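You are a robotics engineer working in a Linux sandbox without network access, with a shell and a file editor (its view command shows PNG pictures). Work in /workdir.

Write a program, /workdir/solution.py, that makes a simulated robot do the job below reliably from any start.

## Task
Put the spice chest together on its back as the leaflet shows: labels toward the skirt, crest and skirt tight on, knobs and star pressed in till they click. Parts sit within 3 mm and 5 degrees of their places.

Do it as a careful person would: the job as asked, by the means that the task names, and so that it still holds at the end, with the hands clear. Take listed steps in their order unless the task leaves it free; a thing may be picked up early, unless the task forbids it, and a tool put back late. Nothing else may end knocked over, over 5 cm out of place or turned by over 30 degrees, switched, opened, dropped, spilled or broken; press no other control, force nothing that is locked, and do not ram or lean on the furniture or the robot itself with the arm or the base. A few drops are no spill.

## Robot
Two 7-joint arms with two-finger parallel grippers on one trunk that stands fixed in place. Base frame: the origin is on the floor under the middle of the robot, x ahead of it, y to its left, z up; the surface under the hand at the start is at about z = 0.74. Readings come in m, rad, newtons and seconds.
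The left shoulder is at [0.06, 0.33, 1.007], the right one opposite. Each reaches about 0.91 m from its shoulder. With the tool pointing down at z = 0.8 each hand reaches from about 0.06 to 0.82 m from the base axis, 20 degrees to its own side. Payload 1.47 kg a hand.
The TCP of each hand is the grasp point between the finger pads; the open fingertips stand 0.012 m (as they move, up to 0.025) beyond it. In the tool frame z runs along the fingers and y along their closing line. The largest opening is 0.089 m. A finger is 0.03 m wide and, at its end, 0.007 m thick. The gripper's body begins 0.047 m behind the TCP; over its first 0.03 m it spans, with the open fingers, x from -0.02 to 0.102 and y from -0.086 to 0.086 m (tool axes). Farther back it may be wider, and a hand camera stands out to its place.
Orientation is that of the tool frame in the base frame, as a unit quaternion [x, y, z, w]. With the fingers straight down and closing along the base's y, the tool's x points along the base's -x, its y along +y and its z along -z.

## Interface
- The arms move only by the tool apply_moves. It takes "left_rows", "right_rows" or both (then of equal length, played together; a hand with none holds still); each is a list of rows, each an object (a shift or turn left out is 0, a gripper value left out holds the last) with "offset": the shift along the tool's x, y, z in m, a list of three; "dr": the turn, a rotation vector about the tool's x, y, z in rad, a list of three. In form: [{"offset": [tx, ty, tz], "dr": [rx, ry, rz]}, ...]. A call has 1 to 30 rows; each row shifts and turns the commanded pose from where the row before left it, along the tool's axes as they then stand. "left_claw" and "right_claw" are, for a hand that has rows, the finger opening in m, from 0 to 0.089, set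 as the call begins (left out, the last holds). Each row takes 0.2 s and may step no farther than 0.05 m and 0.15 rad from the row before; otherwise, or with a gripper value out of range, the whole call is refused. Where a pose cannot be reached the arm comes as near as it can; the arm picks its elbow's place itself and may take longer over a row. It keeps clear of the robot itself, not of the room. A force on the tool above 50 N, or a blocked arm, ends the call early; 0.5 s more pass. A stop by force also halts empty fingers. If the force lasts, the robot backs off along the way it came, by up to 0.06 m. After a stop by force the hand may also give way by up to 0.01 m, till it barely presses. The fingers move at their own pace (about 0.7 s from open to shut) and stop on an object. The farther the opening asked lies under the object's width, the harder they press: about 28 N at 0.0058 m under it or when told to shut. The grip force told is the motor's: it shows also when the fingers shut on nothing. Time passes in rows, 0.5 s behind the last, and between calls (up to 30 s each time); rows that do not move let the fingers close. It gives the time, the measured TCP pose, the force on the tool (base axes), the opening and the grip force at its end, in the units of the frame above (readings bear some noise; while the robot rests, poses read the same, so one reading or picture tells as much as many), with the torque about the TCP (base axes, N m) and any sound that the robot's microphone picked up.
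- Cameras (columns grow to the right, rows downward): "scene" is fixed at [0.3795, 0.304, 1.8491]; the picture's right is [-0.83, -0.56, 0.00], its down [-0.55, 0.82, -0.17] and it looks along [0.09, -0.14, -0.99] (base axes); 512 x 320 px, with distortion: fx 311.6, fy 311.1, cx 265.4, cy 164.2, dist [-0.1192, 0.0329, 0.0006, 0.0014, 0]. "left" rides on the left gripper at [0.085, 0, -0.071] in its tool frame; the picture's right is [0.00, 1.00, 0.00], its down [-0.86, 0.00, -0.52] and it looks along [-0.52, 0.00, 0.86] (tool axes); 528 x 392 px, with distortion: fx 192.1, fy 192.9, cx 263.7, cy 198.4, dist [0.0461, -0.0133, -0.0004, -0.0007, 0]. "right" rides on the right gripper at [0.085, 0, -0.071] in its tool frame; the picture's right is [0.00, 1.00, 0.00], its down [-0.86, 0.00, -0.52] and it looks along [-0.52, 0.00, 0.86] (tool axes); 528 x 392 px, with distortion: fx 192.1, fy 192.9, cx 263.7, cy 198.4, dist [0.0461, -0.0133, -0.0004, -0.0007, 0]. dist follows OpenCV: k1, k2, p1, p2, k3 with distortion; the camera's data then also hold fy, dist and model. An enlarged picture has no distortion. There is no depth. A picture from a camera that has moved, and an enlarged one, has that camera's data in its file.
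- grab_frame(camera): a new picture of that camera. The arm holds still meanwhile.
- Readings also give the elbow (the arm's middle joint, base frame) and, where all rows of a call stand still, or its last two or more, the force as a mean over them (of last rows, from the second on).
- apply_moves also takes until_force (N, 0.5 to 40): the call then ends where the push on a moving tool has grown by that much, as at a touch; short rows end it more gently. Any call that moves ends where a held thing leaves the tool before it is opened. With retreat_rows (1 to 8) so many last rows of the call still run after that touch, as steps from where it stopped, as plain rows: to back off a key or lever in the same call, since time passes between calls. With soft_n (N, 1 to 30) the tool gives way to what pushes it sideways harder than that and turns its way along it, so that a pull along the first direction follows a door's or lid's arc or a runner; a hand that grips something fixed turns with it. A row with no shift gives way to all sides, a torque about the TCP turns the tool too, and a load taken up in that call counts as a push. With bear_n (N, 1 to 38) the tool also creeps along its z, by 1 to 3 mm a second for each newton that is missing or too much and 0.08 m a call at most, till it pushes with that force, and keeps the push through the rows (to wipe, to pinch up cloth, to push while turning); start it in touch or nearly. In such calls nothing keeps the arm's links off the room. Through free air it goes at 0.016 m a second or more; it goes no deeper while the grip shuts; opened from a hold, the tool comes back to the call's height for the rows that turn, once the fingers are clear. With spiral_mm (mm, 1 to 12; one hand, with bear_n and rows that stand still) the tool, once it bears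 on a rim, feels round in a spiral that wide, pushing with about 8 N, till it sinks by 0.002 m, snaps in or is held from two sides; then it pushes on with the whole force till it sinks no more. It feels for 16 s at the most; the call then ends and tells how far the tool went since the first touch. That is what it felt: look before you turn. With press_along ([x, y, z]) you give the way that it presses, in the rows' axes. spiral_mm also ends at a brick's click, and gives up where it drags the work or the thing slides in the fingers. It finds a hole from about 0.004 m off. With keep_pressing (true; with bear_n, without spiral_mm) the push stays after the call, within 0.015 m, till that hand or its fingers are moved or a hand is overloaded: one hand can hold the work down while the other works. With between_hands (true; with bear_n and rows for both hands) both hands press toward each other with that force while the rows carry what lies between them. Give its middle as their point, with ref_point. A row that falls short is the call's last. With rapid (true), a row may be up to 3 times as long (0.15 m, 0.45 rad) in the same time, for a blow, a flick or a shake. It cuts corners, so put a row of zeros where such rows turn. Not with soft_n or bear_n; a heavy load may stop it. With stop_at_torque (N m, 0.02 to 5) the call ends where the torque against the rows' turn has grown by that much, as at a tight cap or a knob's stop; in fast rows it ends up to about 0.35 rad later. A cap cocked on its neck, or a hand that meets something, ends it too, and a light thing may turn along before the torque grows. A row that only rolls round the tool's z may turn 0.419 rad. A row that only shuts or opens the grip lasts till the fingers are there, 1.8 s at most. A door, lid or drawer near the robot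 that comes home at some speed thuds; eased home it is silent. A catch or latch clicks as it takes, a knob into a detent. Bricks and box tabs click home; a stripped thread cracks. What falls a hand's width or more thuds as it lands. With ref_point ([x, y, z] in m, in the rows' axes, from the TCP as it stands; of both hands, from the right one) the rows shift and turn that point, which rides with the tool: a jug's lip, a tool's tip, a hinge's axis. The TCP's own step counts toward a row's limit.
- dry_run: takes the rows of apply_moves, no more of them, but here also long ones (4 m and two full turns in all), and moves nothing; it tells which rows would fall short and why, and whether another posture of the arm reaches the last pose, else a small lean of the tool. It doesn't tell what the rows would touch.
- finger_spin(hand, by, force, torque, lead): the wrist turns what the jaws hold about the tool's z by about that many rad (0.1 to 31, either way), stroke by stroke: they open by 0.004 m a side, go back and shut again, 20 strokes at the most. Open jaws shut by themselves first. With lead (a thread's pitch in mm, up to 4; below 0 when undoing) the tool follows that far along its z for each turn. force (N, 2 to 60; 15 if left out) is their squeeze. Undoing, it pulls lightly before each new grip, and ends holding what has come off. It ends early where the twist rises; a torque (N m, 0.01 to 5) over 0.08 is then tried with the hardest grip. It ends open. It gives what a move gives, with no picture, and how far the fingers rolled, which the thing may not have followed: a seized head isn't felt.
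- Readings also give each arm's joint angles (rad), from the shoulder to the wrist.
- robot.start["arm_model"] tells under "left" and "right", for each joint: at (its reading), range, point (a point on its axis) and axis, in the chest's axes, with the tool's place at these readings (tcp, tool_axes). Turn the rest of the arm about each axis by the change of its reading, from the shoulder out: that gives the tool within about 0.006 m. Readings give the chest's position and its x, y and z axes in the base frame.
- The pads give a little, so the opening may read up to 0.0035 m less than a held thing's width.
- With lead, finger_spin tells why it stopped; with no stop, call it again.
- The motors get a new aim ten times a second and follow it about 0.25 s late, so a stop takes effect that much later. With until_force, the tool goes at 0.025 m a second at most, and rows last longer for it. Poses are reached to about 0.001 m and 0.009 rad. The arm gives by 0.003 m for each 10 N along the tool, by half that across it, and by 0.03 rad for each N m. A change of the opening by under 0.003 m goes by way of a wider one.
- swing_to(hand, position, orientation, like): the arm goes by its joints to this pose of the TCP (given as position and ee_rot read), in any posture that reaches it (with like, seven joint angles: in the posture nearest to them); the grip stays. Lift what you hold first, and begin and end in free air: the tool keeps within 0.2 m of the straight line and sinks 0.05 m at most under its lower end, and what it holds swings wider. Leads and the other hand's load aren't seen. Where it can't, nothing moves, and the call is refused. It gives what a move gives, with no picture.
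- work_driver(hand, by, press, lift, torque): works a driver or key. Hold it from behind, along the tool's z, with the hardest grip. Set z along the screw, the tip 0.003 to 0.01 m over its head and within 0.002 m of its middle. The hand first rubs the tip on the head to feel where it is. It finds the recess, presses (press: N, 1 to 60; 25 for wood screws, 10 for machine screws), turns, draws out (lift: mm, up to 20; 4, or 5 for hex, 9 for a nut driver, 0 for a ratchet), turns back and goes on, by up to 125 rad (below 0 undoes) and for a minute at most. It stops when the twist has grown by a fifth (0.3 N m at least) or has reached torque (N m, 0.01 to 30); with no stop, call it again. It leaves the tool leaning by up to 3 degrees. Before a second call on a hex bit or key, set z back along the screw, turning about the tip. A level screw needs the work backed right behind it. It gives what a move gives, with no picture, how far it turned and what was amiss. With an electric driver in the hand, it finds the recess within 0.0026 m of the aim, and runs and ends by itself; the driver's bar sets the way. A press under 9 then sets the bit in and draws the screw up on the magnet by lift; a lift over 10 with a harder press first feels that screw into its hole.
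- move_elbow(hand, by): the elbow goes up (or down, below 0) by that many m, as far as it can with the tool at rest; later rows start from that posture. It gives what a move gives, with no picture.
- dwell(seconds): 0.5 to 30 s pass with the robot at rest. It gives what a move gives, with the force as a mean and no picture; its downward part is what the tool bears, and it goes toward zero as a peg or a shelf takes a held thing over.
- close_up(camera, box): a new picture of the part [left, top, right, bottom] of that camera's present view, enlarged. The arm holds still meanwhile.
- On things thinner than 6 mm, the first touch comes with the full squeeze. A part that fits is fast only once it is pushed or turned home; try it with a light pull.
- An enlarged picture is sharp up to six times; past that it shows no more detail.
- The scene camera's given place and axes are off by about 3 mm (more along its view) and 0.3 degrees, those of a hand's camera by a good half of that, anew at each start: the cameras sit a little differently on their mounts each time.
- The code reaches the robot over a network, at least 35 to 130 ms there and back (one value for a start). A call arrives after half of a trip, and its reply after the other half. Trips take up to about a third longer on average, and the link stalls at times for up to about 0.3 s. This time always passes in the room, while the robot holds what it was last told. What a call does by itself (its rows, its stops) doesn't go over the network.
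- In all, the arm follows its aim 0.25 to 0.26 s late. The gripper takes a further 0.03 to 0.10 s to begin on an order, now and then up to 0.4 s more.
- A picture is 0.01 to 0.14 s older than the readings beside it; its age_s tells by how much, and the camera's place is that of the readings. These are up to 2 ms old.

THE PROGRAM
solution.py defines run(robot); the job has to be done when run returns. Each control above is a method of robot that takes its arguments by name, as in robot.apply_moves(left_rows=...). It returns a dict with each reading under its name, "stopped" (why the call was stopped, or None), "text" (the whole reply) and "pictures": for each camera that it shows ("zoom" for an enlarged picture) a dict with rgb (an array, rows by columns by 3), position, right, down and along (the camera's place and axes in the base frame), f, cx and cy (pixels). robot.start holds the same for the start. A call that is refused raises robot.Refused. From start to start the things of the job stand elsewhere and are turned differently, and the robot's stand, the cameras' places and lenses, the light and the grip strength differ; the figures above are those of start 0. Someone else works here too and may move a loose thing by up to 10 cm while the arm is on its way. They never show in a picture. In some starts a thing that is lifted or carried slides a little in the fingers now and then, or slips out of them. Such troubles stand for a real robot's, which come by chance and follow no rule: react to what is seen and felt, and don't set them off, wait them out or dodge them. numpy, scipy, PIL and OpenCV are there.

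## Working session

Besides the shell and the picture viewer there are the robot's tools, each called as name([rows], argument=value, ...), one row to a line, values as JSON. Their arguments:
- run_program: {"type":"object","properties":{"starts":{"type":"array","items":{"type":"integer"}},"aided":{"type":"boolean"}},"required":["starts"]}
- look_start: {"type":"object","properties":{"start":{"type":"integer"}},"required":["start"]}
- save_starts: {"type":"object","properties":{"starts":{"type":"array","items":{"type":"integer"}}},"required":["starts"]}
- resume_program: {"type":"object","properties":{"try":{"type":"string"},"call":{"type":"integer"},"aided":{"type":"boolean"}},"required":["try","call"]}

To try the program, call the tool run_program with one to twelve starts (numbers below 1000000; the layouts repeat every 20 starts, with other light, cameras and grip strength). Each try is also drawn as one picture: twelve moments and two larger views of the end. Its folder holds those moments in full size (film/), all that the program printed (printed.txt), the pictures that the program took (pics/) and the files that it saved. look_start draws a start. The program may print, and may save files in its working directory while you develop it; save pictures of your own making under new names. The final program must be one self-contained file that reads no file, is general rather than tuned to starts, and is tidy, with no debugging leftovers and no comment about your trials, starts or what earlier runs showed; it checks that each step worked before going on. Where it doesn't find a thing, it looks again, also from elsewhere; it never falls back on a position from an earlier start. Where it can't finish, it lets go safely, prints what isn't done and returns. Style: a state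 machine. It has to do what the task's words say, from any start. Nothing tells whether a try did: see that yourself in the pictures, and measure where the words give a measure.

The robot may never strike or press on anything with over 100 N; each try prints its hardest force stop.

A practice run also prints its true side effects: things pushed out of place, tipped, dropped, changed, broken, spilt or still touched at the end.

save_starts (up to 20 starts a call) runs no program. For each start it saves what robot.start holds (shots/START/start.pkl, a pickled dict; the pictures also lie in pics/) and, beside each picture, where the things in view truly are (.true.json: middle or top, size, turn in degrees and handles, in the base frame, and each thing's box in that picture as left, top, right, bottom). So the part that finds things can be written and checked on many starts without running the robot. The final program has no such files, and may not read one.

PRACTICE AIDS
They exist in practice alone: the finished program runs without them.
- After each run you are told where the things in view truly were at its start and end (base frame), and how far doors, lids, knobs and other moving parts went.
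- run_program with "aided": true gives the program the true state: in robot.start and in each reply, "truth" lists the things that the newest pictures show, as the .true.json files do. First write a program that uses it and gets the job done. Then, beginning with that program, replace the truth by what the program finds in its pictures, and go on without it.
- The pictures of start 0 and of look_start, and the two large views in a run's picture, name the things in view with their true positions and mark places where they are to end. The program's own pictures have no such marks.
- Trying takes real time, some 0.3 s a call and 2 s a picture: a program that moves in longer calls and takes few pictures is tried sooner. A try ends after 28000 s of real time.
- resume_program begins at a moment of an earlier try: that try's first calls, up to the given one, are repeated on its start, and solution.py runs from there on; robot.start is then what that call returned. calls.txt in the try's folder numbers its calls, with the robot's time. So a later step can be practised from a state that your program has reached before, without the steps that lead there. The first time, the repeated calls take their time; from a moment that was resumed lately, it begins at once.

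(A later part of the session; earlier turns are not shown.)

```bash
cd /workdir && cat src/60_scene.py src/70_pilot.py
```

```text
# ---------------------------------------------------------------------------------------------
# The scene: what stands where
# ---------------------------------------------------------------------------------------------

class Relief:
    """Maps of the table, seen from above."""

    CELL = 2 * MM
    CORNER = np.array([0.05, -0.8])
    SIZE = (560, 880)

    @classmethod
    def cells(cls, points):
        index = ((points[..., :2] - np.float32(cls.CORNER)) / np.float32(cls.CELL) + 0.5).astype(np.int32)
        return np.clip(index[..., 0], 0, cls.SIZE[0] - 1), np.clip(index[..., 1], 0, cls.SIZE[1] - 1)

    @classmethod
    def points(cls, window, height):
        """The points of those cells that two slices pick."""
        x, y = [cls.CORNER[i] + np.arange(cls.SIZE[i])[window[i]] * cls.CELL for i in (0, 1)]
        return np.stack(np.broadcast_arrays(x[:, None], y, height), -1)

    @classmethod
    def window(cls, points, margin=0.0, stride=1):
        low, high = cls.cells(points.min(0) - margin), cls.cells(points.max(0) + margin)
        return tuple(slice(a, b + 1, stride) for a, b in zip(low, high))

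    @classmethod
    def grown(cls, heights, margin):
        size = 2 * round(margin / cls.CELL) + 1
        return cv2.dilate(heights, cv2.getStructuringElement(cv2.MORPH_ELLIPSE, (size, size)))

    @classmethod
    def depth(cls, heights, points):
        """How far the deepest of each set of points lies under the heights."""
        return (heights[cls.cells(points)] - points[..., 2]).max(-1)

    @classmethod
    def inside(cls, mask):
        """How far each cell lies inside the mask."""
        return cv2.distanceTransform(np.uint8(mask), cv2.DIST_L2, 5) * cls.CELL


LEVEL = np.array([6, 6, 0.3, 0.5, 0.5, 80]) * MM
ASKEW = np.array([6, 6, 4, 100, 100, 80]) * MM
SEATED = np.array([1.2, 1.2, 5, 30, 30, 50]) * MM
MOUNTED = np.array([3, 3, 5, 5, 5, 5]) * MM
EVERYWHERE = np.array([[0.2, -0.6, 0], [1.02, 0.8, 0]])


class Scene:
    """The things of the job, and the table that they stand on."""

    def __init__(self):
        self.rack = Thing('rack', Kind(rack_shape()))
        self.stand = Thing('peg board', Kind(stand_shape()))
        self.case = Thing('case', case_kind())
        self.long = Thing('long divider', divider_kind(long_divider_shape(), 30, (52, 70, 88)))
        short, knob = divider_kind(short_divider_shape(), 21, (36, 48)), knob_kind()
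        self.shorts = [Thing('short divider', short) for _ in range(2)]
        self.crest = Thing('crest', board_kind(CREST_OUTLINE, [hole(0, 28.5, 16, 5)]))
        self.skirt = Thing('skirt', board_kind(SKIRT_OUTLINE))
        self.drawers = [Thing(colour + ' drawer', drawer_kind(colour))
                        for colour in ('red', 'yellow', 'green', 'blue', 'cream', 'brown')]
        self.star = Thing('star', star_kind())
        self.knobs = [Thing('knob', knob) for _ in range(6)]
        self.dividers, self.boards, self.pegs = [self.long, *self.shorts], [self.crest, self.skirt], [self.star, *self.knobs]
        self.fixtures = [self.rack, self.stand]
        self.things = [self.case, self.rack, self.stand, *self.drawers, *self.boards, *self.dividers, *self.pegs]
        for divider, slot in zip(self.dividers, RACK_SLOTS):
            divider.put(shift(0, slot * MM, 8 * MM), self.rack)
        self.bare = self.off_table = None
        self.unknown = np.full(Relief.SIZE, TABLE, np.float32)
        self.patches = {}

    def standing(self, but=()):
        """The things that stand by themselves at a known place."""
        return [thing for thing in self.things
                if thing.host is None and thing.frame is not None and not thing.held and thing not in but]

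    def patch(self, thing):
        """The window of the maps that a thing covers, and the heights of its top there."""
        key = thing.shape, thing.frame.tobytes()
        if self.patches.get(thing, (None,))[0] != key:
            window = Relief.window(thing.corners, Relief.CELL)
            back = inverse(thing.frame)
            origins = place(back, Relief.points(window, TABLE + 1))
            depths = thing.shape.pierce(origins, -back[:3, 2], 0.5 * MM).min(-1)
            self.patches[thing] = key, window, TABLE + 1 - depths
        return self.patches[thing][1:]

    def heights(self, but=()):
        heights = np.full(Relief.SIZE, TABLE, np.float32)
        for thing in self.standing(but):
            window, top = self.patch(thing)
            heights[window] = np.maximum(heights[window], top)
        return heights

    def map_table(self, views):
        """Finds the bare table top. What stands behind it, like the leaflet, is taken to rise steeply."""
        points = Relief.points(np.s_[::2, ::2], TABLE)
        votes, voters = 0, 0
        for sight in self.sights(None, views):
            agreement, telling = sight.agreement(points, COLOUR['table'])
            weight = telling * norm(points - sight.eye) ** -4
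            votes, voters = votes + weight * (agreement > 0.3), voters + weight
        seen = cv2.resize(cv2.blur(np.float32(votes > 0.55 * voters), (5, 5)), Relief.SIZE[::-1]) > 0.6
        covered = Relief.grown(self.heights(), 10 * MM) > TABLE
        ground = Relief.inside(Relief.inside(~(seen | covered)) < 25 * MM) > 25 * MM
        patches = ndimage.label(Relief.inside(ground) > 15 * MM)[0]
        self.bare = ground & (Relief.inside(patches != np.bincount(patches[patches > 0]).argmax()) < 25 * MM)
        outline = cv2.convexHull(cv2.findNonZero(np.uint8(self.bare)))
        self.off_table = Relief.inside(cv2.fillConvexPoly(np.ones(Relief.SIZE, np.uint8), outline, 0))
        rows = np.arange(Relief.SIZE[0])[:, None]
        behind = np.maximum.accumulate(np.where(Relief.inside(self.bare) > 0, rows, -1))
        rise = np.maximum(2.1 * (rows - behind) * Relief.CELL * (behind >= 0), 0.4 * Relief.inside(~self.bare))
        front = np.median(self.bare.argmax(0)[self.bare.any(0)])
        self.unknown = np.float32(TABLE + np.minimum(rise, 0.28) * (rows > front))

    def sights(self, thing, views):
        others = {other: other.frame for other in self.standing()}
        return [Sight(view, [(other.shape, frame) for other, frame in {**others, **view.loads}.items() if other is not thing])
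                for view in views]

    @staticmethod
    def clearest(sights, shape, frame, least=0.25):
        """The sights, three at most, that show most of a shape in that pose, and at least that share of it."""
        points = place(frame, shape.faces[::5, 0])
        shown = np.array([sight.lookup(points)[2].mean() for sight in sights])
        worth = shown ** 2 / np.array([norm(sight.eye - points.mean(0)) for sight in sights])
        return [sights[i] for i in np.argsort(-worth)[:3] if shown[i] > least and worth[i] > 0.4 * worth.max()]

    def refit(self, thing, views, frame=None, slack=LEVEL, least=0.06):
        """Fits a thing near to where it should be. None if the views don't show that place."""
        frame = thing.frame if frame is None else frame
        sights = self.clearest(self.sights(thing, views), thing.shape, frame, least)
        return fit_edges(thing.shape, frame, sights, np.eye(3), slack) if sights else None

    def likely_places(self, thing, sights, region, count):
        """Points on the table, or on other things, round which the views show the thing's colour."""
        shape = thing.shape
        stride = int(np.clip(shape.radius / 5 / Relief.CELL, 1, 6))
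        window = Relief.window(region, 0, stride)
        floor = cv2.erode(self.heights([thing]), np.ones((5, 5), np.uint8))[window]
        tints = {COLOUR[piece.shape.colour] for piece in [thing, *thing.guests]}
        blur, blobs = 0.3 * shape.radius / (stride * Relief.CELL), []
        for height in np.unique(place(thing.kind.rests, shape.heart[None])[:, 0, 2].round(2)):
            points = Relief.points(window, floor + height)
            votes, weights = 0, 0
            for sight in sights:
                agreement, telling = np.max([sight.agreement(points, tint) for tint in tints], 0)
                weight = norm(points - sight.eye) ** -3
                votes, weights = votes + weight * agreement, weights + weight * telling
            share = np.float32(np.clip(votes / (weights + 10), 0, 1))
            blobs.append(cv2.GaussianBlur(share, (0, 0), blur) - cv2.GaussianBlur(share, (0, 0), 2.2 * blur))
        blob = np.max(blobs, 0) * np.interp(self.off_table[window], (0.015, 0.04, 0.15), (1, 0.3, 0))
        peaks = (blob == ndimage.maximum_filter(blob, int(5 * blur))) & (blob > 0.02)
        return Relief.points(window, floor)[peaks][np.argsort(-blob[peaks])[:count]]

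    def fit_at(self, thing, sights, point, enough=CONVINCING):
        """The best fit of a thing that lies in any way round a point of some level surface, or in a crack there."""
        shape, kind = thing.shape, thing.kind
        rests = pose(-place(kind.rests, shape.heart[None])[:, 0] * (1, 1, 0)) @ kind.rests
        sights = self.clearest(sights, shape, pose(point) @ rests[0])
        if not sights:
            return Fit(pose(point))
        step = 0.2 * shape.radius
        offsets = np.arange(-2, 3) * step
        places = pose(point) @ shift(offsets[:, None], offsets).reshape(-1, 4, 4)
        fits = []
        for i, rest in enumerate(rests):
            span = 2 * np.pi / (kind.symmetry if i == 0 and not thing.guests else 1)
            poses = product(places, turn(Z, np.arange(0, span - 0.01, 20 * DEG)), rest)
            frames = match_colours(shape, poses, sights, np.eye(3), [0, 1, 5], 0.7 * step, 4 if i == 0 else 2)
            fits += [fit_edges(shape, frame, sights, np.eye(3), LEVEL) for frame in frames]
            if max(fit.merit for fit in fits) > enough:
                break
        best = max(fits, key=lambda fit: fit.merit)
        at_the_edge = not self.bare[Relief.window(point[None], 15 * MM)].all()
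        if 0.6 < best.merit < CONVINCING and (at_the_edge or thing not in self.pegs):
            askew = fit_edges(shape, best.frame, sights, np.eye(3), ASKEW, (4 * MM, 2.5 * MM, 1.5 * MM))
            if askew.merit > max(best.merit + 0.08, 0.88):
                return askew
        return best

    def hunt(self, things, views, region=EVERYWHERE):
        """Looks for things of one kind in a region, and notes where they are."""
        sights = self.sights(things[0], views)
        heights, fits = self.heights(), []
        for point in self.likely_places(things[0], sights, region, 2 * len(things) + 6):
            fit = self.fit_at(things[0], sights, point)
            surface = place(fit.frame, things[0].shape.faces[:, :1])
            if np.mean(Relief.depth(heights, surface) > 6 * MM) < 0.08:     # it can't be inside another thing
                fits.append(fit)
            if sum(fit.merit > CONVINCING for fit in fits) == len(things):
                break
        missing = list(things)
        for fit in sorted(fits, key=lambda fit: -fit.merit):
            taken = any(norm(thing.frame[:3, 3] - fit.frame[:3, 3]) < thing.shape.radius
                        for thing in things if thing not in missing)
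            if missing and fit.sure and not taken:
                missing.pop().put(fit.frame)

    def hunt_lost(self, views, region=EVERYWHERE, but=()):
        lost = [thing for thing in self.things if thing.host is None and thing.frame is None and thing not in but]
        for _, group in itertools.groupby(lost, lambda thing: thing.shape):
            self.hunt(list(group), views, region)

    def track(self, thing, views, least=0.06):
        """The best fit of a thing within a centimetre of where it should be. None if the views don't show that place."""
        best = self.refit(thing, views, least=least)
        if best is None:
            return None
        for step in 7 * MM * np.array([X, Y, -X, -Y]):
            fit = self.refit(thing, views, thing.frame @ pose(step))
            if fit and fit.merit > best.merit + 0.02:
                best = fit
        return self.refit(thing, views, best.frame) or best

    def confirm(self, thing, views):
        """Tells whether the views show a thing about where it should be, and if so notes its exact pose."""
        fit = self.track(thing, views)
        if fit and fit.good:
            thing.put(fit.frame)
        return bool(fit and fit.good)

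    def identify(self, thing, views):
        """Like confirm, but also tries the other ways in which the thing may lie about there."""
        best = self.track(thing, views)
        if best is None:
            return False
        if best.merit < CONVINCING or (thing.kind.tumbles and not thing.guests):
            heart = place(thing.frame, thing.shape.heart[None])[0]
            floor = max(thing.corners[:, 2].min(), TABLE)
            other = self.fit_at(thing, self.sights(thing, views), np.r_[heart[:2], floor], enough=np.inf)
            if other.sure and other.merit > best.merit + 0.02:
                best = other
        if best.good:
            thing.put(best.frame)
            if thing in self.drawers and not thing.guests and lean(thing.frame) < 0.2 and self.is_turned(thing, views):
                thing.turn_round()
        return best.good

    def is_turned(self, drawer, views):
        """Whether a drawer's knob hole, which is dark and lies off the middle, shows on the wrong side of it."""
        patch = shift(0, 4.3 * MM, DRAWER_HEIGHT) @ round_the_clock(6) @ shift(x=1.8 * MM)
        points = place(drawer.frame @ round_the_clock(2), patch[:, :3, 3])
        contrast = 0
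        for sight in self.sights(drawer.root, views):
            if sight.lookup(points)[2].all():
                light = sample(sight.view.tones()[..., 0], sight.view.project(points)[0]).mean(-1)
                contrast += light[0] - light[1]
        return contrast > 0.35

    def review(self, views, region=EVERYWHERE):
        """Checks all things in a region against new views, and looks for those that aren't where they were."""
        for thing in self.standing():
            if np.all((region[0, :2] < thing.middle[:2]) & (thing.middle[:2] < region[1, :2])):
                fit = self.track(thing, views, 0.25)
                if fit:
                    thing.put(fit.frame if fit.good else None)
        self.hunt_lost(views, region)

    def adjust(self, views, lenses):
        """Refines how the cameras sit on their mounts, together with the poses of all things that they show."""
        things = self.standing()
        unknowns = [*lenses, *things]
        slack = np.ravel([MOUNTED] * len(lenses) + [LEVEL] * len(things))
        change = np.ravel([untwist(lens.error) for lens in lenses] + [np.zeros(6)] * len(things))
        for reach in (3 * MM, 2 * MM, 1.5 * MM):
            profiles, motions = [], []
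            for thing in things:
                for sight in self.sights(thing, views):
                    if edges := sight.edge_profiles(thing.shape, thing.frame, reach):
                        rows = np.zeros((len(edges.points), len(unknowns), 6))
                        rows[:, unknowns.index(thing)] = edges.motions(thing.middle, np.eye(3))
                        rows[:, unknowns.index(sight.view.lens)] = -edges.motions(sight.eye, sight.view.frame[:3, :3])
                        profiles.append(edges)
                        motions.append(rows.reshape(len(rows), -1))
            if not profiles:
                return
            step = Edges.join(profiles).settle(np.concatenate(motions), reach, slack, change)[0]
            change += step
            for unknown, own in zip(unknowns, step.reshape(-1, 6)):
                if unknown in lenses:
                    unknown.error = unknown.error @ twist(own)
                else:
                    unknown.put(about(unknown.middle, np.eye(3), own) @ unknown.frame)

    def explore(self, views, lenses):
        """Makes the first sense of the table: the large things set the cameras right for the small ones."""
        for _ in range(2):
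            self.map_table(views)
            self.hunt_lost(views, but=self.pegs)
        self.adjust(views, lenses)
        self.map_table(views)
        self.review(views)
        self.map_table(views)

    def fit_in_hand(self, thing, view, tool):
        """Fits a held thing, which may have slid down between the pads or, less likely, swivelled."""
        shape, axes, sights = thing.shape, tool[:3, :3], self.sights(thing, [view])
        slack = np.array([1.5, 0.5, 2, 8, 0.7 / shape.radius, 12]) * MM
        best, pads = Fit(thing.frame), tool[:3, 3] + 15 * MM * axes[:, 2]
        for pitch in sorted(np.arange(-24, 25, 8) * DEG, key=abs):
            for slide in np.arange(0, 24, 3) * MM:
                start = about(pads, axes, [0, 0, 0, 0, pitch, 0]) @ raised(thing.frame, -slide)
                fit = fit_edges(shape, start, sights, axes, slack, (2.5 * MM, 1.2 * MM))
                if fit.pinned + fit.merit > best.pinned + best.merit + 0.1:
                    best = fit
            if best.good:
                break
        return best


# ---------------------------------------------------------------------------------------------
# Getting about
# ---------------------------------------------------------------------------------------------

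SURVEY = {      # places of the hand cameras, with the heading of the hand in degrees
    'left': [(0.36, 0.46, 1.10, -135), (0.55, 0.22, 1.06, -90), (0.72, 0.17, 1.05, 0), (0.66, 0.42, 1.04, 0),
             (0.54, 0.50, 1.08, 80), (0.42, 0.20, 1.06, 125)],
    'right': [(0.36, -0.22, 1.08, 165), (0.60, 0.04, 1.06, 90), (0.70, -0.14, 1.04, 0), (0.58, -0.38, 1.06, -80),
              (0.46, -0.10, 1.06, -125)],
}
PARKED = {'left': shift(0.3, 0.5, 1.1) @ turn(Z, 40 * DEG) @ DOWN,
          'right': shift(0.3, -0.5, 1.1) @ turn(Z, -40 * DEG) @ DOWN}


class Pilot:
    """Takes the hands through free air, over all that stands on the table, one hand at a time."""

    def __init__(self, rig, scene):
        self.rig, self.scene = rig, scene

    def park(self, arm):
        if apart(arm.aim, PARKED[arm.side])[0] > 0.05:
            self.cross(arm, PARKED[arm.side])

    def travel(self, arm, target, claw=None):
        self.park(self.rig.other(arm))
        self.cross(arm, target, claw)
        self.rig.active = arm

    def cross(self, arm, target, claw=None):
        """Rises as far as the way needs, goes over to the target, and comes down there."""
        hand = Hand.at(max(arm.width, claw or 0))
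        bulk = np.r_[hand.finger_points[::2] + 5 * MM * Z, hand.palm_points]
        if arm.load:
            bulk = np.r_[bulk, place(inverse(arm.hold.tool), arm.load.shape.edges[:, 0])]
        heights = Relief.grown(np.maximum(self.scene.heights(), self.scene.unknown), 16 * MM)
        level = 0
        for _ in range(6):
            (first, start), (last, end) = [arm.reachable(raised(tool, max(level - tool[2, 3], 0)))
                                           for tool in (arm.aim, target)]
            postures = np.linspace(start, end, 25)
            path = arm.chain.forward(postures)[0]
            lack = np.maximum(Relief.depth(heights, place(path, bulk)) + 12 * MM,
                              Relief.depth(heights, arm.chain.under_wrist(postures)) + 5 * MM)
            if lack.max() <= 0:
                break
            level = max((path[:, 2, 3] + lack)[lack > 0].max(), path[[0, -1], 2, 3].min() + lack.max()) + 5 * MM
        target = arm.reachable(target)[0]
        if apart(arm.aim, first)[0] > 3 * MM:
            arm.glide(first)
        if arm.load and np.abs(end - arm.joints).max() > 0.5:
            arm.sweep(last, end)
        if np.abs(end - arm.joints).max() > 0.5 and not arm.swing(last, end):
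            arm.sweep(last, end)
        if claw is not None or max(apart(arm.aim, target)) > 1 * MM:
            arm.glide([last, target], claw=claw)

    def survey(self, arm, round_number):
        """Views of that arm's side of the table; each round takes them from other places."""
        views = []
        for x, y, z, heading in SURVEY[arm.side]:
            aside = 0.04 * np.sin(np.array([2.0, 1.3]) * round_number)
            camera = shift(x - abs(aside[0]), y + aside[1], z) @ turn(Z, heading * DEG + 0.7 * np.sin(round_number)) @ DOWN
            self.travel(arm, camera @ pose(-arm.mount[:3, 3]))
            views.append(arm.look())
        return views

    def look_round(self, point, distance=0.25):
        """Two views of a place from different sides."""
        cameras = product(pose(point), round_the_clock(12), DOWN, turn(Y, np.radians([-15, 0, 20, 40, 60])),
                          shift(z=-distance), turn(Y, -10 * DEG), turn(Z, np.pi / 2))
        views = []
        for _ in range(2):
            tools = cameras @ inverse(self.rig.left.mount)
            arm, way = Surroundings(self.scene).best_way(self.rig.lookers, tools[:, None], 0.06)
            self.travel(arm, way[0])
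            views.append(arm.look())
            cameras = cameras[norm(cameras[:, :3, 3] - views[0].frame[:3, 3]) > 0.45 * distance]
        return views
```

```bash
cd /workdir && cat src/65_planner.py src/55_parts.py
```

```text
# ---------------------------------------------------------------------------------------------
# Planning: which arm takes a part in which grip, and where it puts it down on the way
# ---------------------------------------------------------------------------------------------

GRIP_ROOM, TIGHT_ROOM = 15 * MM, 7 * MM     # how much wider than a part the fingers open
NO_WAY = 20.0                               # costs are counted in moves of a part; this many mean never
BOARD_GAPS = np.array([40, 43, 46, 50]) * MM
CASE_ZONE = ((-114, -77, -9), (114, 77, 99))    # zones are boxes in the case's frame, in millimetres


@dataclass(eq=False)
class Spot:
    """A pose for a part, in its host's frame if it has one."""
    local: np.ndarray
    host: Thing = None
    depth: float = 0.0          # how deep the part goes into the host
    drop: float = 0.0           # how far above this pose it may be let go
    cost: float = 0.0
    room: float = TIGHT_ROOM
    open_side: tuple = (0, 0, 0)    # the side from which the hand's camera sees the host best
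    reach: float = Chain.WRIST_REACH
    giver: Arm = None           # the arm that holds the part out to the other one here

    @property
    def frame(self):
        return self.host.frame @ self.local if self.host else self.local

    def way_out(self, distance):
        """The shift that takes a part up from here."""
        return pose(distance * (self.frame[:3, 2] if self.depth else Z))


@dataclass
class Stance:
    """How an arm stands to take a part from a spot, or to leave it there."""
    arm: Arm
    grip: Grip
    spot: Spot
    twin: np.ndarray
    lift: float                 # how far above the spot the fingers have to stop
    cost: float

    @property
    def tool(self):
        return self.spot.frame @ self.twin @ self.grip.tool

    @property
    def opening(self):
        return min(self.grip.width + self.spot.room, Arm.WIDEST)


class Surroundings:
    """What a hand has to keep clear of, and what a pose of the tool costs there."""

    def __init__(self, scene, but=()):
        heights = scene.heights(but)
        self.close, self.near = Relief.grown(heights, 2 * MM), Relief.grown(heights, 6 * MM)
        self.unknown = scene.unknown

    @staticmethod
    def strain(arm, tools):
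        """Costs of tool poses for an arm, going by the poses alone."""
        slant, stretch = lean(tools @ DOWN), arm.chain.stretch(tools)
        cost = 0.35 * slant ** 2 + 0.4 * slant ** 4 + 8 * np.maximum(stretch - 0.94, 0)
        cost += 0.3 * np.maximum(-tools[..., 2, 0], 0)
        return np.where((slant < 78 * DEG) & (stretch < 1.03) & (np.abs(tools[..., 2, 1]) < 0.25), cost, np.inf)

    @staticmethod
    def detour(arm, tools):
        """Small costs for poses that are far from where the tool is now."""
        distance, angle = apart(tools, arm.aim)
        return 0.02 * (distance + angle) + 0.05 * ((distance > 0.12) | (angle > 0.2))

    def clearance(self, tools, width, opening):
        """How far the hand has to be lifted from each pose to be clear, and the cost of cramped ones."""
        hand = Hand.at(opening)
        fingers = place(tools, hand.finger_points + (fingertip(width) - fingertip(opening)) * Z)
        palm = place(tools, hand.palm_points)
        lift = np.maximum(Relief.depth(self.close, fingers) + 1 * MM, Relief.depth(self.near, palm) + 4 * MM)
        cramped = Relief.depth(self.near, fingers) > np.maximum(lift, 0) + 2 * MM
        trespass = np.maximum(Relief.depth(self.unknown, fingers), Relief.depth(self.unknown, palm) + 10 * MM)
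        return np.maximum(lift, 0), 0.12 * cramped + 30 * np.maximum(trespass, 0)

    def reaches(self, arm, tools, reach=Chain.WRIST_REACH):
        """Which poses an arm can take with its wrist clear."""
        joints, good = arm.chain.solve(tools, reach)
        return good & (Relief.depth(self.near, arm.chain.under_wrist(joints)) < -15 * MM)

    def best_way(self, arms, ways, width=0.0):
        """Of some ways for the tool (rows of poses), the clear one that suits an arm best, with that arm."""
        lift, cramped = self.clearance(ways, width, width)
        cramped[lift > 0] = np.inf
        costs = np.array([(self.strain(arm, ways) + self.detour(arm, ways) + cramped).mean(-1) for arm in arms])
        for arm, row in zip(arms, costs):
            if arm.load:
                load = place(ways @ inverse(arm.hold.tool), arm.load.shape.edges[:, 0])
                row[Relief.depth(np.maximum(self.near, self.unknown), load).max(-1) > -20 * MM] = np.inf
            tried = np.argsort(row)[:30]
            good = self.reaches(arm, ways[tried].reshape(-1, 4, 4)).reshape(len(tried), -1).all(-1)
            row[np.setdiff1d(np.arange(len(row)), tried[good])] = np.inf
        if np.isinf(costs.min()):
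            raise Setback('no hand gets there')
        side, way = np.unravel_index(costs.argmin(), costs.shape)
        return arms[side], ways[way]


class Routes:
    """All ways to bring a part from its starts, or from the hand that holds it, over stops to its goals.

    Costs have the axes spot, twin, grip and arm. They begin as rough ones; clearance and reach are only
    worked out round the cheapest route, again and again, till that route is sound.
    """

    def __init__(self, part, arms, surroundings, starts, stops, goals, shunned):
        self.part, self.arms, self.surroundings = part, arms, surroundings
        self.spots = [*starts, *stops, *goals]
        self.is_start, self.is_stop, self.is_goal = np.repeat(np.eye(3, dtype=bool), [len(starts), len(stops), len(goals)], 1)
        self.holder = next((arm for arm in arms if arm.load is part), None)
        self.grips = [*part.kind.grips] + ([self.holder.hold] if self.holder else [])
        self.leeway = np.r_[np.zeros(len(part.kind.grips)), 3 * MM]     # for the grip that a hand already has
        frames = np.array([spot.frame for spot in self.spots])
        self.tools = frames[:, None, None] @ (part.kind.twins[:, None] @ np.array([grip.tool for grip in self.grips]))
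        costs = np.stack([surroundings.strain(arm, self.tools) for arm in arms], -1)
        for i, spot in enumerate(self.spots):
            if spot.giver:
                costs[i] = np.inf
                costs[i, lean(self.tools[i] @ DOWN) < 50 * DEG, arms.index(spot.giver)] = 0
        for i, grip in enumerate(self.grips):
            costs[:, :, i] += np.array([grip.cost + shunned.get((grip, arm), 0) for arm in arms]) / 2
            lowest = place(self.tools[:, :, i], Hand.at(grip.width).corners)[..., 2].min(-1)
            costs[:, :, i][lowest < TABLE - self.leeway[i]] = np.inf
        open_sides = np.array([spot.frame[:3, :3] @ spot.open_side for spot in self.spots])[:, None, None]
        costs += 0.4 * np.maximum(-np.sum(open_sides * self.tools[..., :3, 0], -1, keepdims=True), 0)
        detours = np.stack([surroundings.detour(arm, self.tools) for arm in arms], -1)
        is_start, is_goal = self.is_start[:, None, None, None], self.is_goal[:, None, None, None]
        is_held = np.arange(len(self.grips))[:, None] >= len(part.kind.grips)
        self.take = np.where(is_goal | is_held, np.inf, costs + detours * is_start)
        self.leave = np.where(is_start, np.inf, costs + detours * is_held)
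        self.lifts, self.checked = np.zeros(costs.shape), np.isinf(costs)

    def check(self, entry):
        """Works out the true costs of an entry, and of the most promising others at its spot."""
        index, spot = entry[0], self.spots[entry[0]]
        waiting = np.where(self.checked[index], np.inf, np.minimum(self.take[index], self.leave[index]))
        waiting[:, entry[2], entry[3]] -= 2
        waiting[entry[1:]] = -NO_WAY
        chosen = np.argsort(waiting, None)[:min(120, np.isfinite(waiting).sum())]
        twin, grip, side = np.unravel_index(chosen, waiting.shape)
        tools, widths = self.tools[index, twin, grip], np.array([self.grips[i].width for i in grip])
        lift, cost = np.zeros((2, len(chosen)))
        for width in np.unique(widths):
            these = widths == width
            lift[these], cost[these] = self.surroundings.clearance(tools[these], width, min(width + spot.room, Arm.WIDEST))
        cost[lift > spot.drop + self.leeway[grip]] = np.inf
        for i, arm in enumerate(self.arms):
            these = (side == i) & np.isfinite(cost)
            if these.any():
                both = np.r_[tools[these], spot.way_out(max(spot.depth + 0.01, 0.025)) @ tools[these]]
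                cost[these] += np.where(self.surroundings.reaches(arm, both, spot.reach).reshape(2, -1).all(0), 0, np.inf)
        entries = index, twin, grip, side
        self.take[entries] += np.where(lift > 0, np.inf, cost)
        self.leave[entries] += cost + 10 * lift
        self.lifts[entries], self.checked[entries] = lift, True

    def trace(self, must_stop):
        """The cost of the cheapest route as things stand, and its entries: by turns to take and to leave."""
        fees = np.array([spot.cost for spot in self.spots])[:, None, None]
        take, leave = self.take.min(1), self.leave.min(1) + fees
        onward = np.where(self.is_goal, 0, NO_WAY)
        for _ in range(4):
            departures = take + 1 + (leave + onward[:, None, None]).min(0)
            onward = np.minimum(onward, departures.min((1, 2)))
        arrivals = leave + onward[:, None, None]
        first = np.where(self.is_goal[:, None, None] & must_stop, np.inf, arrivals)
        entries = []
        if self.holder:
            grip, side = len(self.grips) - 1, self.arms.index(self.holder)
            cost = first[:, grip, side].min()
        else:
            options = np.where(self.is_start[:, None, None], take + fees + first.min(0), np.inf)
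            (spot, grip, side), cost = np.unravel_index(options.argmin(), options.shape), options.min()
            entries.append((spot, self.take[spot, :, grip, side].argmin(), grip, side))
        for ends in [first] + [arrivals] * 4:
            spot = ends[:, grip, side].argmin()
            entries.append((spot, self.leave[spot, :, grip, side].argmin(), grip, side))
            if not 0 < onward[spot] < NO_WAY:
                break
            grip, side = np.unravel_index(departures[spot].argmin(), departures[spot].shape)
            entries.append((spot, self.take[spot, :, grip, side].argmin(), grip, side))
        return cost, entries

    def next_stance(self, must_stop, limit):
        """The first stance of the cheapest sound route, if that costs less than the limit."""
        for _ in range(150):
            cost, entries = self.trace(must_stop)
            if not cost < limit:
                break
            doubtful = [entry for entry in entries if not self.checked[entry]]
            if not doubtful:
                spot, twin, grip, side = entries[0]
                return Stance(self.arms[side], self.grips[grip], self.spots[spot], self.part.kind.twins[twin],
                              self.lifts[entries[0]], cost)
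            for entry in doubtful:
                self.check(entry)
        return None


class Planner:
    """Chooses where the case should lie, and how each part gets to its place."""

    def __init__(self, scene, arms):
        self.scene, self.arms = scene, arms
        self.reserved = []          # zones that are kept free: pairs of a pose and a box in it
        self.shunned = {}

    def plan(self, part, goals, must_stop=False):
        """The next stance for a part on its way to one of the goals, or None if there is no way."""
        with part.by_itself():
            surroundings = Surroundings(self.scene, [part])
        starts = [] if part.held else self.starts(part)

        def search(stops, limit):
            if stops or goals:
                routes = Routes(part, self.arms, surroundings, starts, stops, goals, self.shunned)
                return routes.next_stance(must_stop, limit)

        return search([], 1.1) or search(self.stops(part), np.inf if part.held or must_stop else NO_WAY)

    def starts(self, part):
        """The part's pose, and those that closing fingers can push it into.

        A divider jams if it is leaned far in its rack, so there the arm rather stretches out fully.
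        """
        racked = part.host is self.scene.rack
        axis, most = part.kind.give if lean(part.frame) < 0.2 else (part.frame[2, :3], 30)
        pivot = shift(z=RACK_DEPTH / 2) if racked else pose(part.shape.middle)
        return [Spot(part.frame @ pivot @ turn(axis, share * most * DEG) @ inverse(pivot), depth=RACK_DEPTH * racked,
                     cost=cost + 0.2 * (share != 0) + (1.2 if racked else 0.6) * abs(share),
                     room=room + 0.045 * abs(share) * most * DEG, reach=Chain.FULL_REACH if racked else Chain.WRIST_REACH)
                for share in (np.linspace(-1, 1, 29 if racked else 7) if most else [0])
                for room, cost in ((GRIP_ROOM, 0), (TIGHT_ROOM, 0.2))]

    def stops(self, part):
        """Spots where a part can wait: in the rack or the peg board, and on the free table."""
        scene, kind = self.scene, part.kind
        spots = []
        if part in scene.dividers:
            spots = [Spot(shift(0, slot * MM, 8 * MM), scene.rack, RACK_DEPTH, room=GRIP_ROOM) for slot in RACK_SLOTS]
        if part in scene.pegs:
            spots = [Spot(shift(x * MM, y * MM, STAND_TOP - PEG) @ spin, scene.stand, PEG, 3 * MM, room=GRIP_ROOM)
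                     for x, y in STAND_HOLES for spin in turn(Z, np.arange(0, 72, 24 if part is scene.star else 72) * DEG)]
        spots = [spot for spot in spots if spot.host.frame is not None
                 and all(norm(guest.local[:2, 3] - spot.local[:2, 3]) > 0.02 for guest in spot.host.guests)]

        free = scene.bare & (scene.heights([part]) <= TABLE)
        everywhere = Relief.points(np.s_[:, :], TABLE)
        for frame, zone in self.reserved if part not in scene.dividers else []:
            free &= ~within(place(inverse(raised(frame, -part.shape.corners[:, 2].max())), everywhere), zone)
        room = Relief.inside(free)
        places, roomy = everywhere[::5, ::5].reshape(-1, 3), room[::5, ::5].ravel()
        farther = np.max([norm((places - arm.chain.shoulder)[:, :2]) for arm in self.arms], 0)
        worth = np.minimum(roomy, part.shape.radius + 0.025) - 0.15 * np.maximum(farther - 0.6, 0)
        worth[roomy < min(part.shape.radius, 0.035)] = -np.inf
        for _ in range(12):
            if np.isinf(worth.max()) or not kind.steady:
                break
            middle = places[worth.argmax()]
            worth[norm(places - middle) < 0.06] = -np.inf
            rests = kind.rests[list(kind.steady if lean(part.frame) > 0.2 else kind.steady[:1])]
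            rests = pose(-place(rests, part.shape.middle[None])[:, 0] * (1, 1, 0)) @ rests
            frames = product(pose(middle), round_the_clock(8), rests)
            margins = room[Relief.cells(place(frames, part.shape.edges[::3, 0]))].min(-1)
            spots += [Spot(frame, drop=4 * MM * (part in scene.pegs), room=GRIP_ROOM,
                           cost=0.3 * (lean(frame) > 0.2) + 15 * max(0.025 - margin, 0))
                      for frame, margin in zip(frames, margins) if margin > 7 * MM]
        return spots

    def lane(self, board, gap=BOARD_GAPS[2]):
        """The zones in which a board is put down before the case, and in which fingers and knuckles stand behind it."""
        side = 1 if board is self.scene.crest else -1
        end = 65 + (gap + board.shape.corners[:, 1].max()) / MM
        return [((-half, side * 65, floor), (half, side * (end + behind), 99))
                for half, behind, floor in ((110, 3, -9), (26, 45, -9), (58, 58, 38))]

    def blockers(self, site, zones, but=()):
        """For a pose of the case, or many: whether each loose part reaches into these zones of it."""
        scene, blocking = self.scene, {}
        for thing in scene.standing([scene.case, *scene.fixtures, *but]):
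            outline = thing.shape.edges[::len(thing.shape.edges) // 40, 0]
            if thing in scene.boards and zones == [CASE_ZONE]:
                ends = thing.kind.grips[0].width + 32 * MM, -32 * MM        # room for the fingers that will lift it
                outline = np.r_[outline, [(x, y, 0) for x in (-15 * MM, 15 * MM) for y in ends]]
            points = place(inverse(site) @ thing.frame, outline)
            blocking[thing] = np.any([within(points, zone).any(-1) for zone in zones], 0)
        return blocking

    def sites(self):
        """Poses for the case with room for both boards, the cheapest first, and which of them leave it where it is."""
        scene = self.scene
        grid = Relief.points(Relief.window(np.array([[0.3, -0.2], [0.8, 0.55]]), stride=8), TABLE).reshape(-1, 3)
        sites = np.r_[scene.case.frame @ scene.case.kind.twins, product(pose(grid), round_the_clock(24))]
        staying = np.arange(len(sites)) < 2
        main = min(self.arms, key=lambda arm: norm(arm.chain.shoulder - scene.long.middle))
        farthest = np.array([[-85, -40, 0], [85, -40, 0], [-85, 40, 0], [85, 40, 0], [0, 190, 0], [0, -168, 0]]) * MM
        spans = norm((place(sites, farthest) - main.chain.shoulder)[..., :2])
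        fit = (spans.max(-1) < np.where(staying, 0.71, 0.69)) & (spans.min(-1) > 0.28)
        fixed = np.maximum(scene.heights(set(scene.things) - set(scene.fixtures)), scene.unknown - 10 * MM) > TABLE
        lanes = self.lane(scene.crest) + self.lane(scene.skirt)
        for zone, needs_table in zip([CASE_ZONE, *lanes[::3], *lanes[1::3]], (True, True, True, False, False)):
            (left, near, _), (right, end, _) = np.multiply(zone, MM)
            points = np.stack(np.meshgrid(np.linspace(left, right, 12), np.linspace(near, end, 8), 0), -1).reshape(-1, 3)
            scaled = points * np.where(staying[fit], 0.95, 1.02)[:, None, None]
            fit[fit] = ~(fixed | (needs_table & ~scene.bare))[Relief.cells(place(sites[fit], scaled))].any(-1)
        sites, staying = sites[fit], staying[fit]
        costs = 1.3 * ~staying + 6 * np.maximum(spans[fit].max(-1) - 0.66, 0)
        under, beside = self.blockers(sites, [CASE_ZONE]), self.blockers(sites, lanes)
        for thing in under:
            handing_over = np.min([np.interp(norm((thing.middle - arm.chain.shoulder)[:2]), (0.7, 0.82), (0, 0.8))
                                   + np.interp(norm((sites[:, :3, 3] - arm.chain.shoulder)[:, :2]), (0.64, 0.78), (0, 0.8))
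                                   for arm in self.arms], 0)
            in_lane = beside[thing] * (0.4 if thing in scene.boards else 1)
            costs += np.max([1.2 * (under[thing] & (~staying | (thing in scene.boards))), in_lane, np.minimum(handing_over, 0.8)], 0)
        order = np.argsort(costs)
        return sites[order], staying[order]


def within(points, zone):
    """Which points lie in a box that is given by two corners, in millimetres."""
    low, high = np.sort(zone, 0) * MM
    return ((low < points) & (points < high)).all(-1)


# ---------------------------------------------------------------------------------------------
# The parts, and how they can be gripped
# ---------------------------------------------------------------------------------------------

@dataclass(eq=False)
class Grip:
    """The tool's pose in a part's frame, the width between the pads, and the price of using it."""
    tool: np.ndarray
    width: float
    cost: float = 0.0


def pinches(point, width, yaws, tilts, depth, side=0, cost=0.0):
    """Grips round a point that lies so deep behind the fingertips and so far off their middle (mm, degrees)."""
    tools = product(pose(np.multiply(point, MM)), turn(Z, np.radians(yaws)), DOWN, turn(Y, np.radians(tilts)),
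                    shift(side * MM, 0, depth * MM - fingertip(width * MM)))
    return [Grip(tool, width * MM, cost) for tool in tools]


def either_way(*angles):
    return sorted({sign * angle for angle in angles for sign in (-1, 1)})


@dataclass(eq=False)
class Kind:
    """What parts of one sort have in common."""
    shape: Shape
    symmetry: int = 1               # it looks the same in so many turns about its z axis
    tumbles: tuple = ()             # other ways to lie than upright: degrees about its x, after a turn about its z
    grips: tuple = ()
    give: tuple = (Z, 0)            # closing fingers may turn it about this axis by up to so many degrees
    steady: tuple = (0,)            # the ways to lie in which it may be put down on the table

    def __post_init__(self):
        self.twins = round_the_clock(self.symmetry)
        rests = np.array([turn(X, tilt * DEG) @ turn(Z, spin * DEG) for tilt, spin in ((0, 0), *self.tumbles)])
        self.rests = shift(z=-place(rests, self.shape.corners)[..., 2].min(-1)) @ rests


def drawer_kind(colour):
    grips = pinches((0, 0, 25), 55.8, (90, 270), either_way(120, 135, 150, 165, 180), 10, cost=0.45)
    for width, yaws, cost in (50, (0, 180), 0), (60, (90, 270), 0.05):
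        grips += pinches((0, 0, 62), width, yaws, either_way(0, 15, 30), 12, cost=cost)
        grips += pinches((0, 0, 62), width, yaws, either_way(0, 15, 30, 45, 60, 75, 90), 5, cost=cost + 0.15)
    return Kind(drawer_shape(colour), tumbles=((88, 0), (88, 90), (88, 180), (88, 270), (180, 0)), grips=grips,
                give=(Z, 20), steady=range(6))


def knob_kind():
    tilts = np.arange(-165, 181, 15)
    grips = pinches((0, 0, 20), 19.1, 0, 0, 8.5)
    for side, depth in [*itertools.product((0, -9, 9), (6.5, 4)), (0, 2)]:
        grips += pinches((0, 0, 20), 19.1, 0, tilts, depth, side, 0.01 * abs(side) + 0.04 * (8.5 - depth))
    return Kind(knob_shape(), 12, ((72, 0), (90, 0), (137, 0), (180, 0)), grips, steady=(1, 2, 3))


def star_kind():
    grips = (pinches((0, 2, 14), 37.9, (0, 180), 0, 4) + pinches((0, 2, 17), 37.9, (0, 180), (-15, 0, 15), 3.5, cost=0.1)
             + pinches((0, 2, 15), 37.9, (0, 180), either_way(30, 45, 60, 90, 120, 135, 150, 180), 6, cost=0.4))
    return Kind(star_shape(), 5, ((28.5, 0), (90, 0), (180, 0)), grips, (Z, 8), (1, 2))


def board_kind(outline, marks=()):
    apex, end = outline[0][1], outline[-1][1]
    grips = pinches((0, apex / 2, 8), apex, (0, 180), 0, 5.5)
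    grips += pinches((0, apex / 2, 10), apex, (0, 180), (-15, 15), 3.5, cost=0.2)
    for x in (-94, 94):
        grips += pinches((x, end / 2, 8), end, (0, 180), 0, 5.5, cost=1.2)
    return Kind(board_shape(outline, marks), grips=grips, give=(Z, 10))


def divider_kind(shape, depth, asides):
    """A standing divider is pinched by its faces; one that lies flat is spanned from edge to edge, off its middle."""
    grips = pinches((0, 0, 56 - depth / 2), 6, (0, 180), (-15, 0, 15), depth / 2)
    for x in either_way(*asides):
        spans = pinches((x, -28, 0), 56, (0, 180), 0, 1.5, cost=0.01 * (abs(x) - min(asides)))
        grips += [Grip(turn(X, -np.pi / 2) @ grip.tool, grip.width, grip.cost) for grip in spans]
    return Kind(shape, 2, ((90, 0),), grips, (X, 7), (1,))


def case_kind():
    return Kind(case_shape(), 2, grips=pinches((0, 57.5, 45), 14.8, (0, 180), (-15, 0, 15), 15))


class Thing:
    """Something on the table. One that sits in a host is part of the host's shape and moves with it."""

    def __init__(self, name, kind):
        self.name, self.kind = name, kind
        self.host, self.local, self.guests = None, None, []
        self.held = False
        self.shapes = {frozenset(): kind.shape}

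    @property
    def root(self):
        return self.host.root if self.host else self

    @property
    def frame(self):
        """Its pose, or None while that isn't known."""
        if self.host is None:
            return self.local
        return None if self.root.local is None else self.host.frame @ self.local

    @property
    def shape(self):
        key = frozenset((guest.shape, guest.local.tobytes()) for guest in self.guests)
        if key not in self.shapes:
            self.shapes[key] = self.kind.shape.joined([(guest.shape, guest.local) for guest in self.guests])
        return self.shapes[key]

    @property
    def middle(self):
        return place(self.frame, self.shape.middle[None])[0]

    @property
    def corners(self):
        return place(self.frame, self.shape.corners)

    def put(self, local, host=None):
        """Notes its pose: in the host's frame if it has one."""
        if self.host:
            self.host.guests.remove(self)
        if host:
            host.guests.append(self)
        self.host, self.local = host, local

    def turn_round(self):
        """Takes the other end of a symmetric thing for its front; nothing really moves."""
        half = turn(Z, np.pi)
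        self.local = self.local @ half
        for guest in self.guests:
            guest.local = half @ guest.local

    @contextlib.contextmanager
    def by_itself(self):
        """For a while it doesn't count as part of its host."""
        local, host = self.local, self.host
        self.put(self.frame)
        try:
            yield
        finally:
            self.put(local, host)
```

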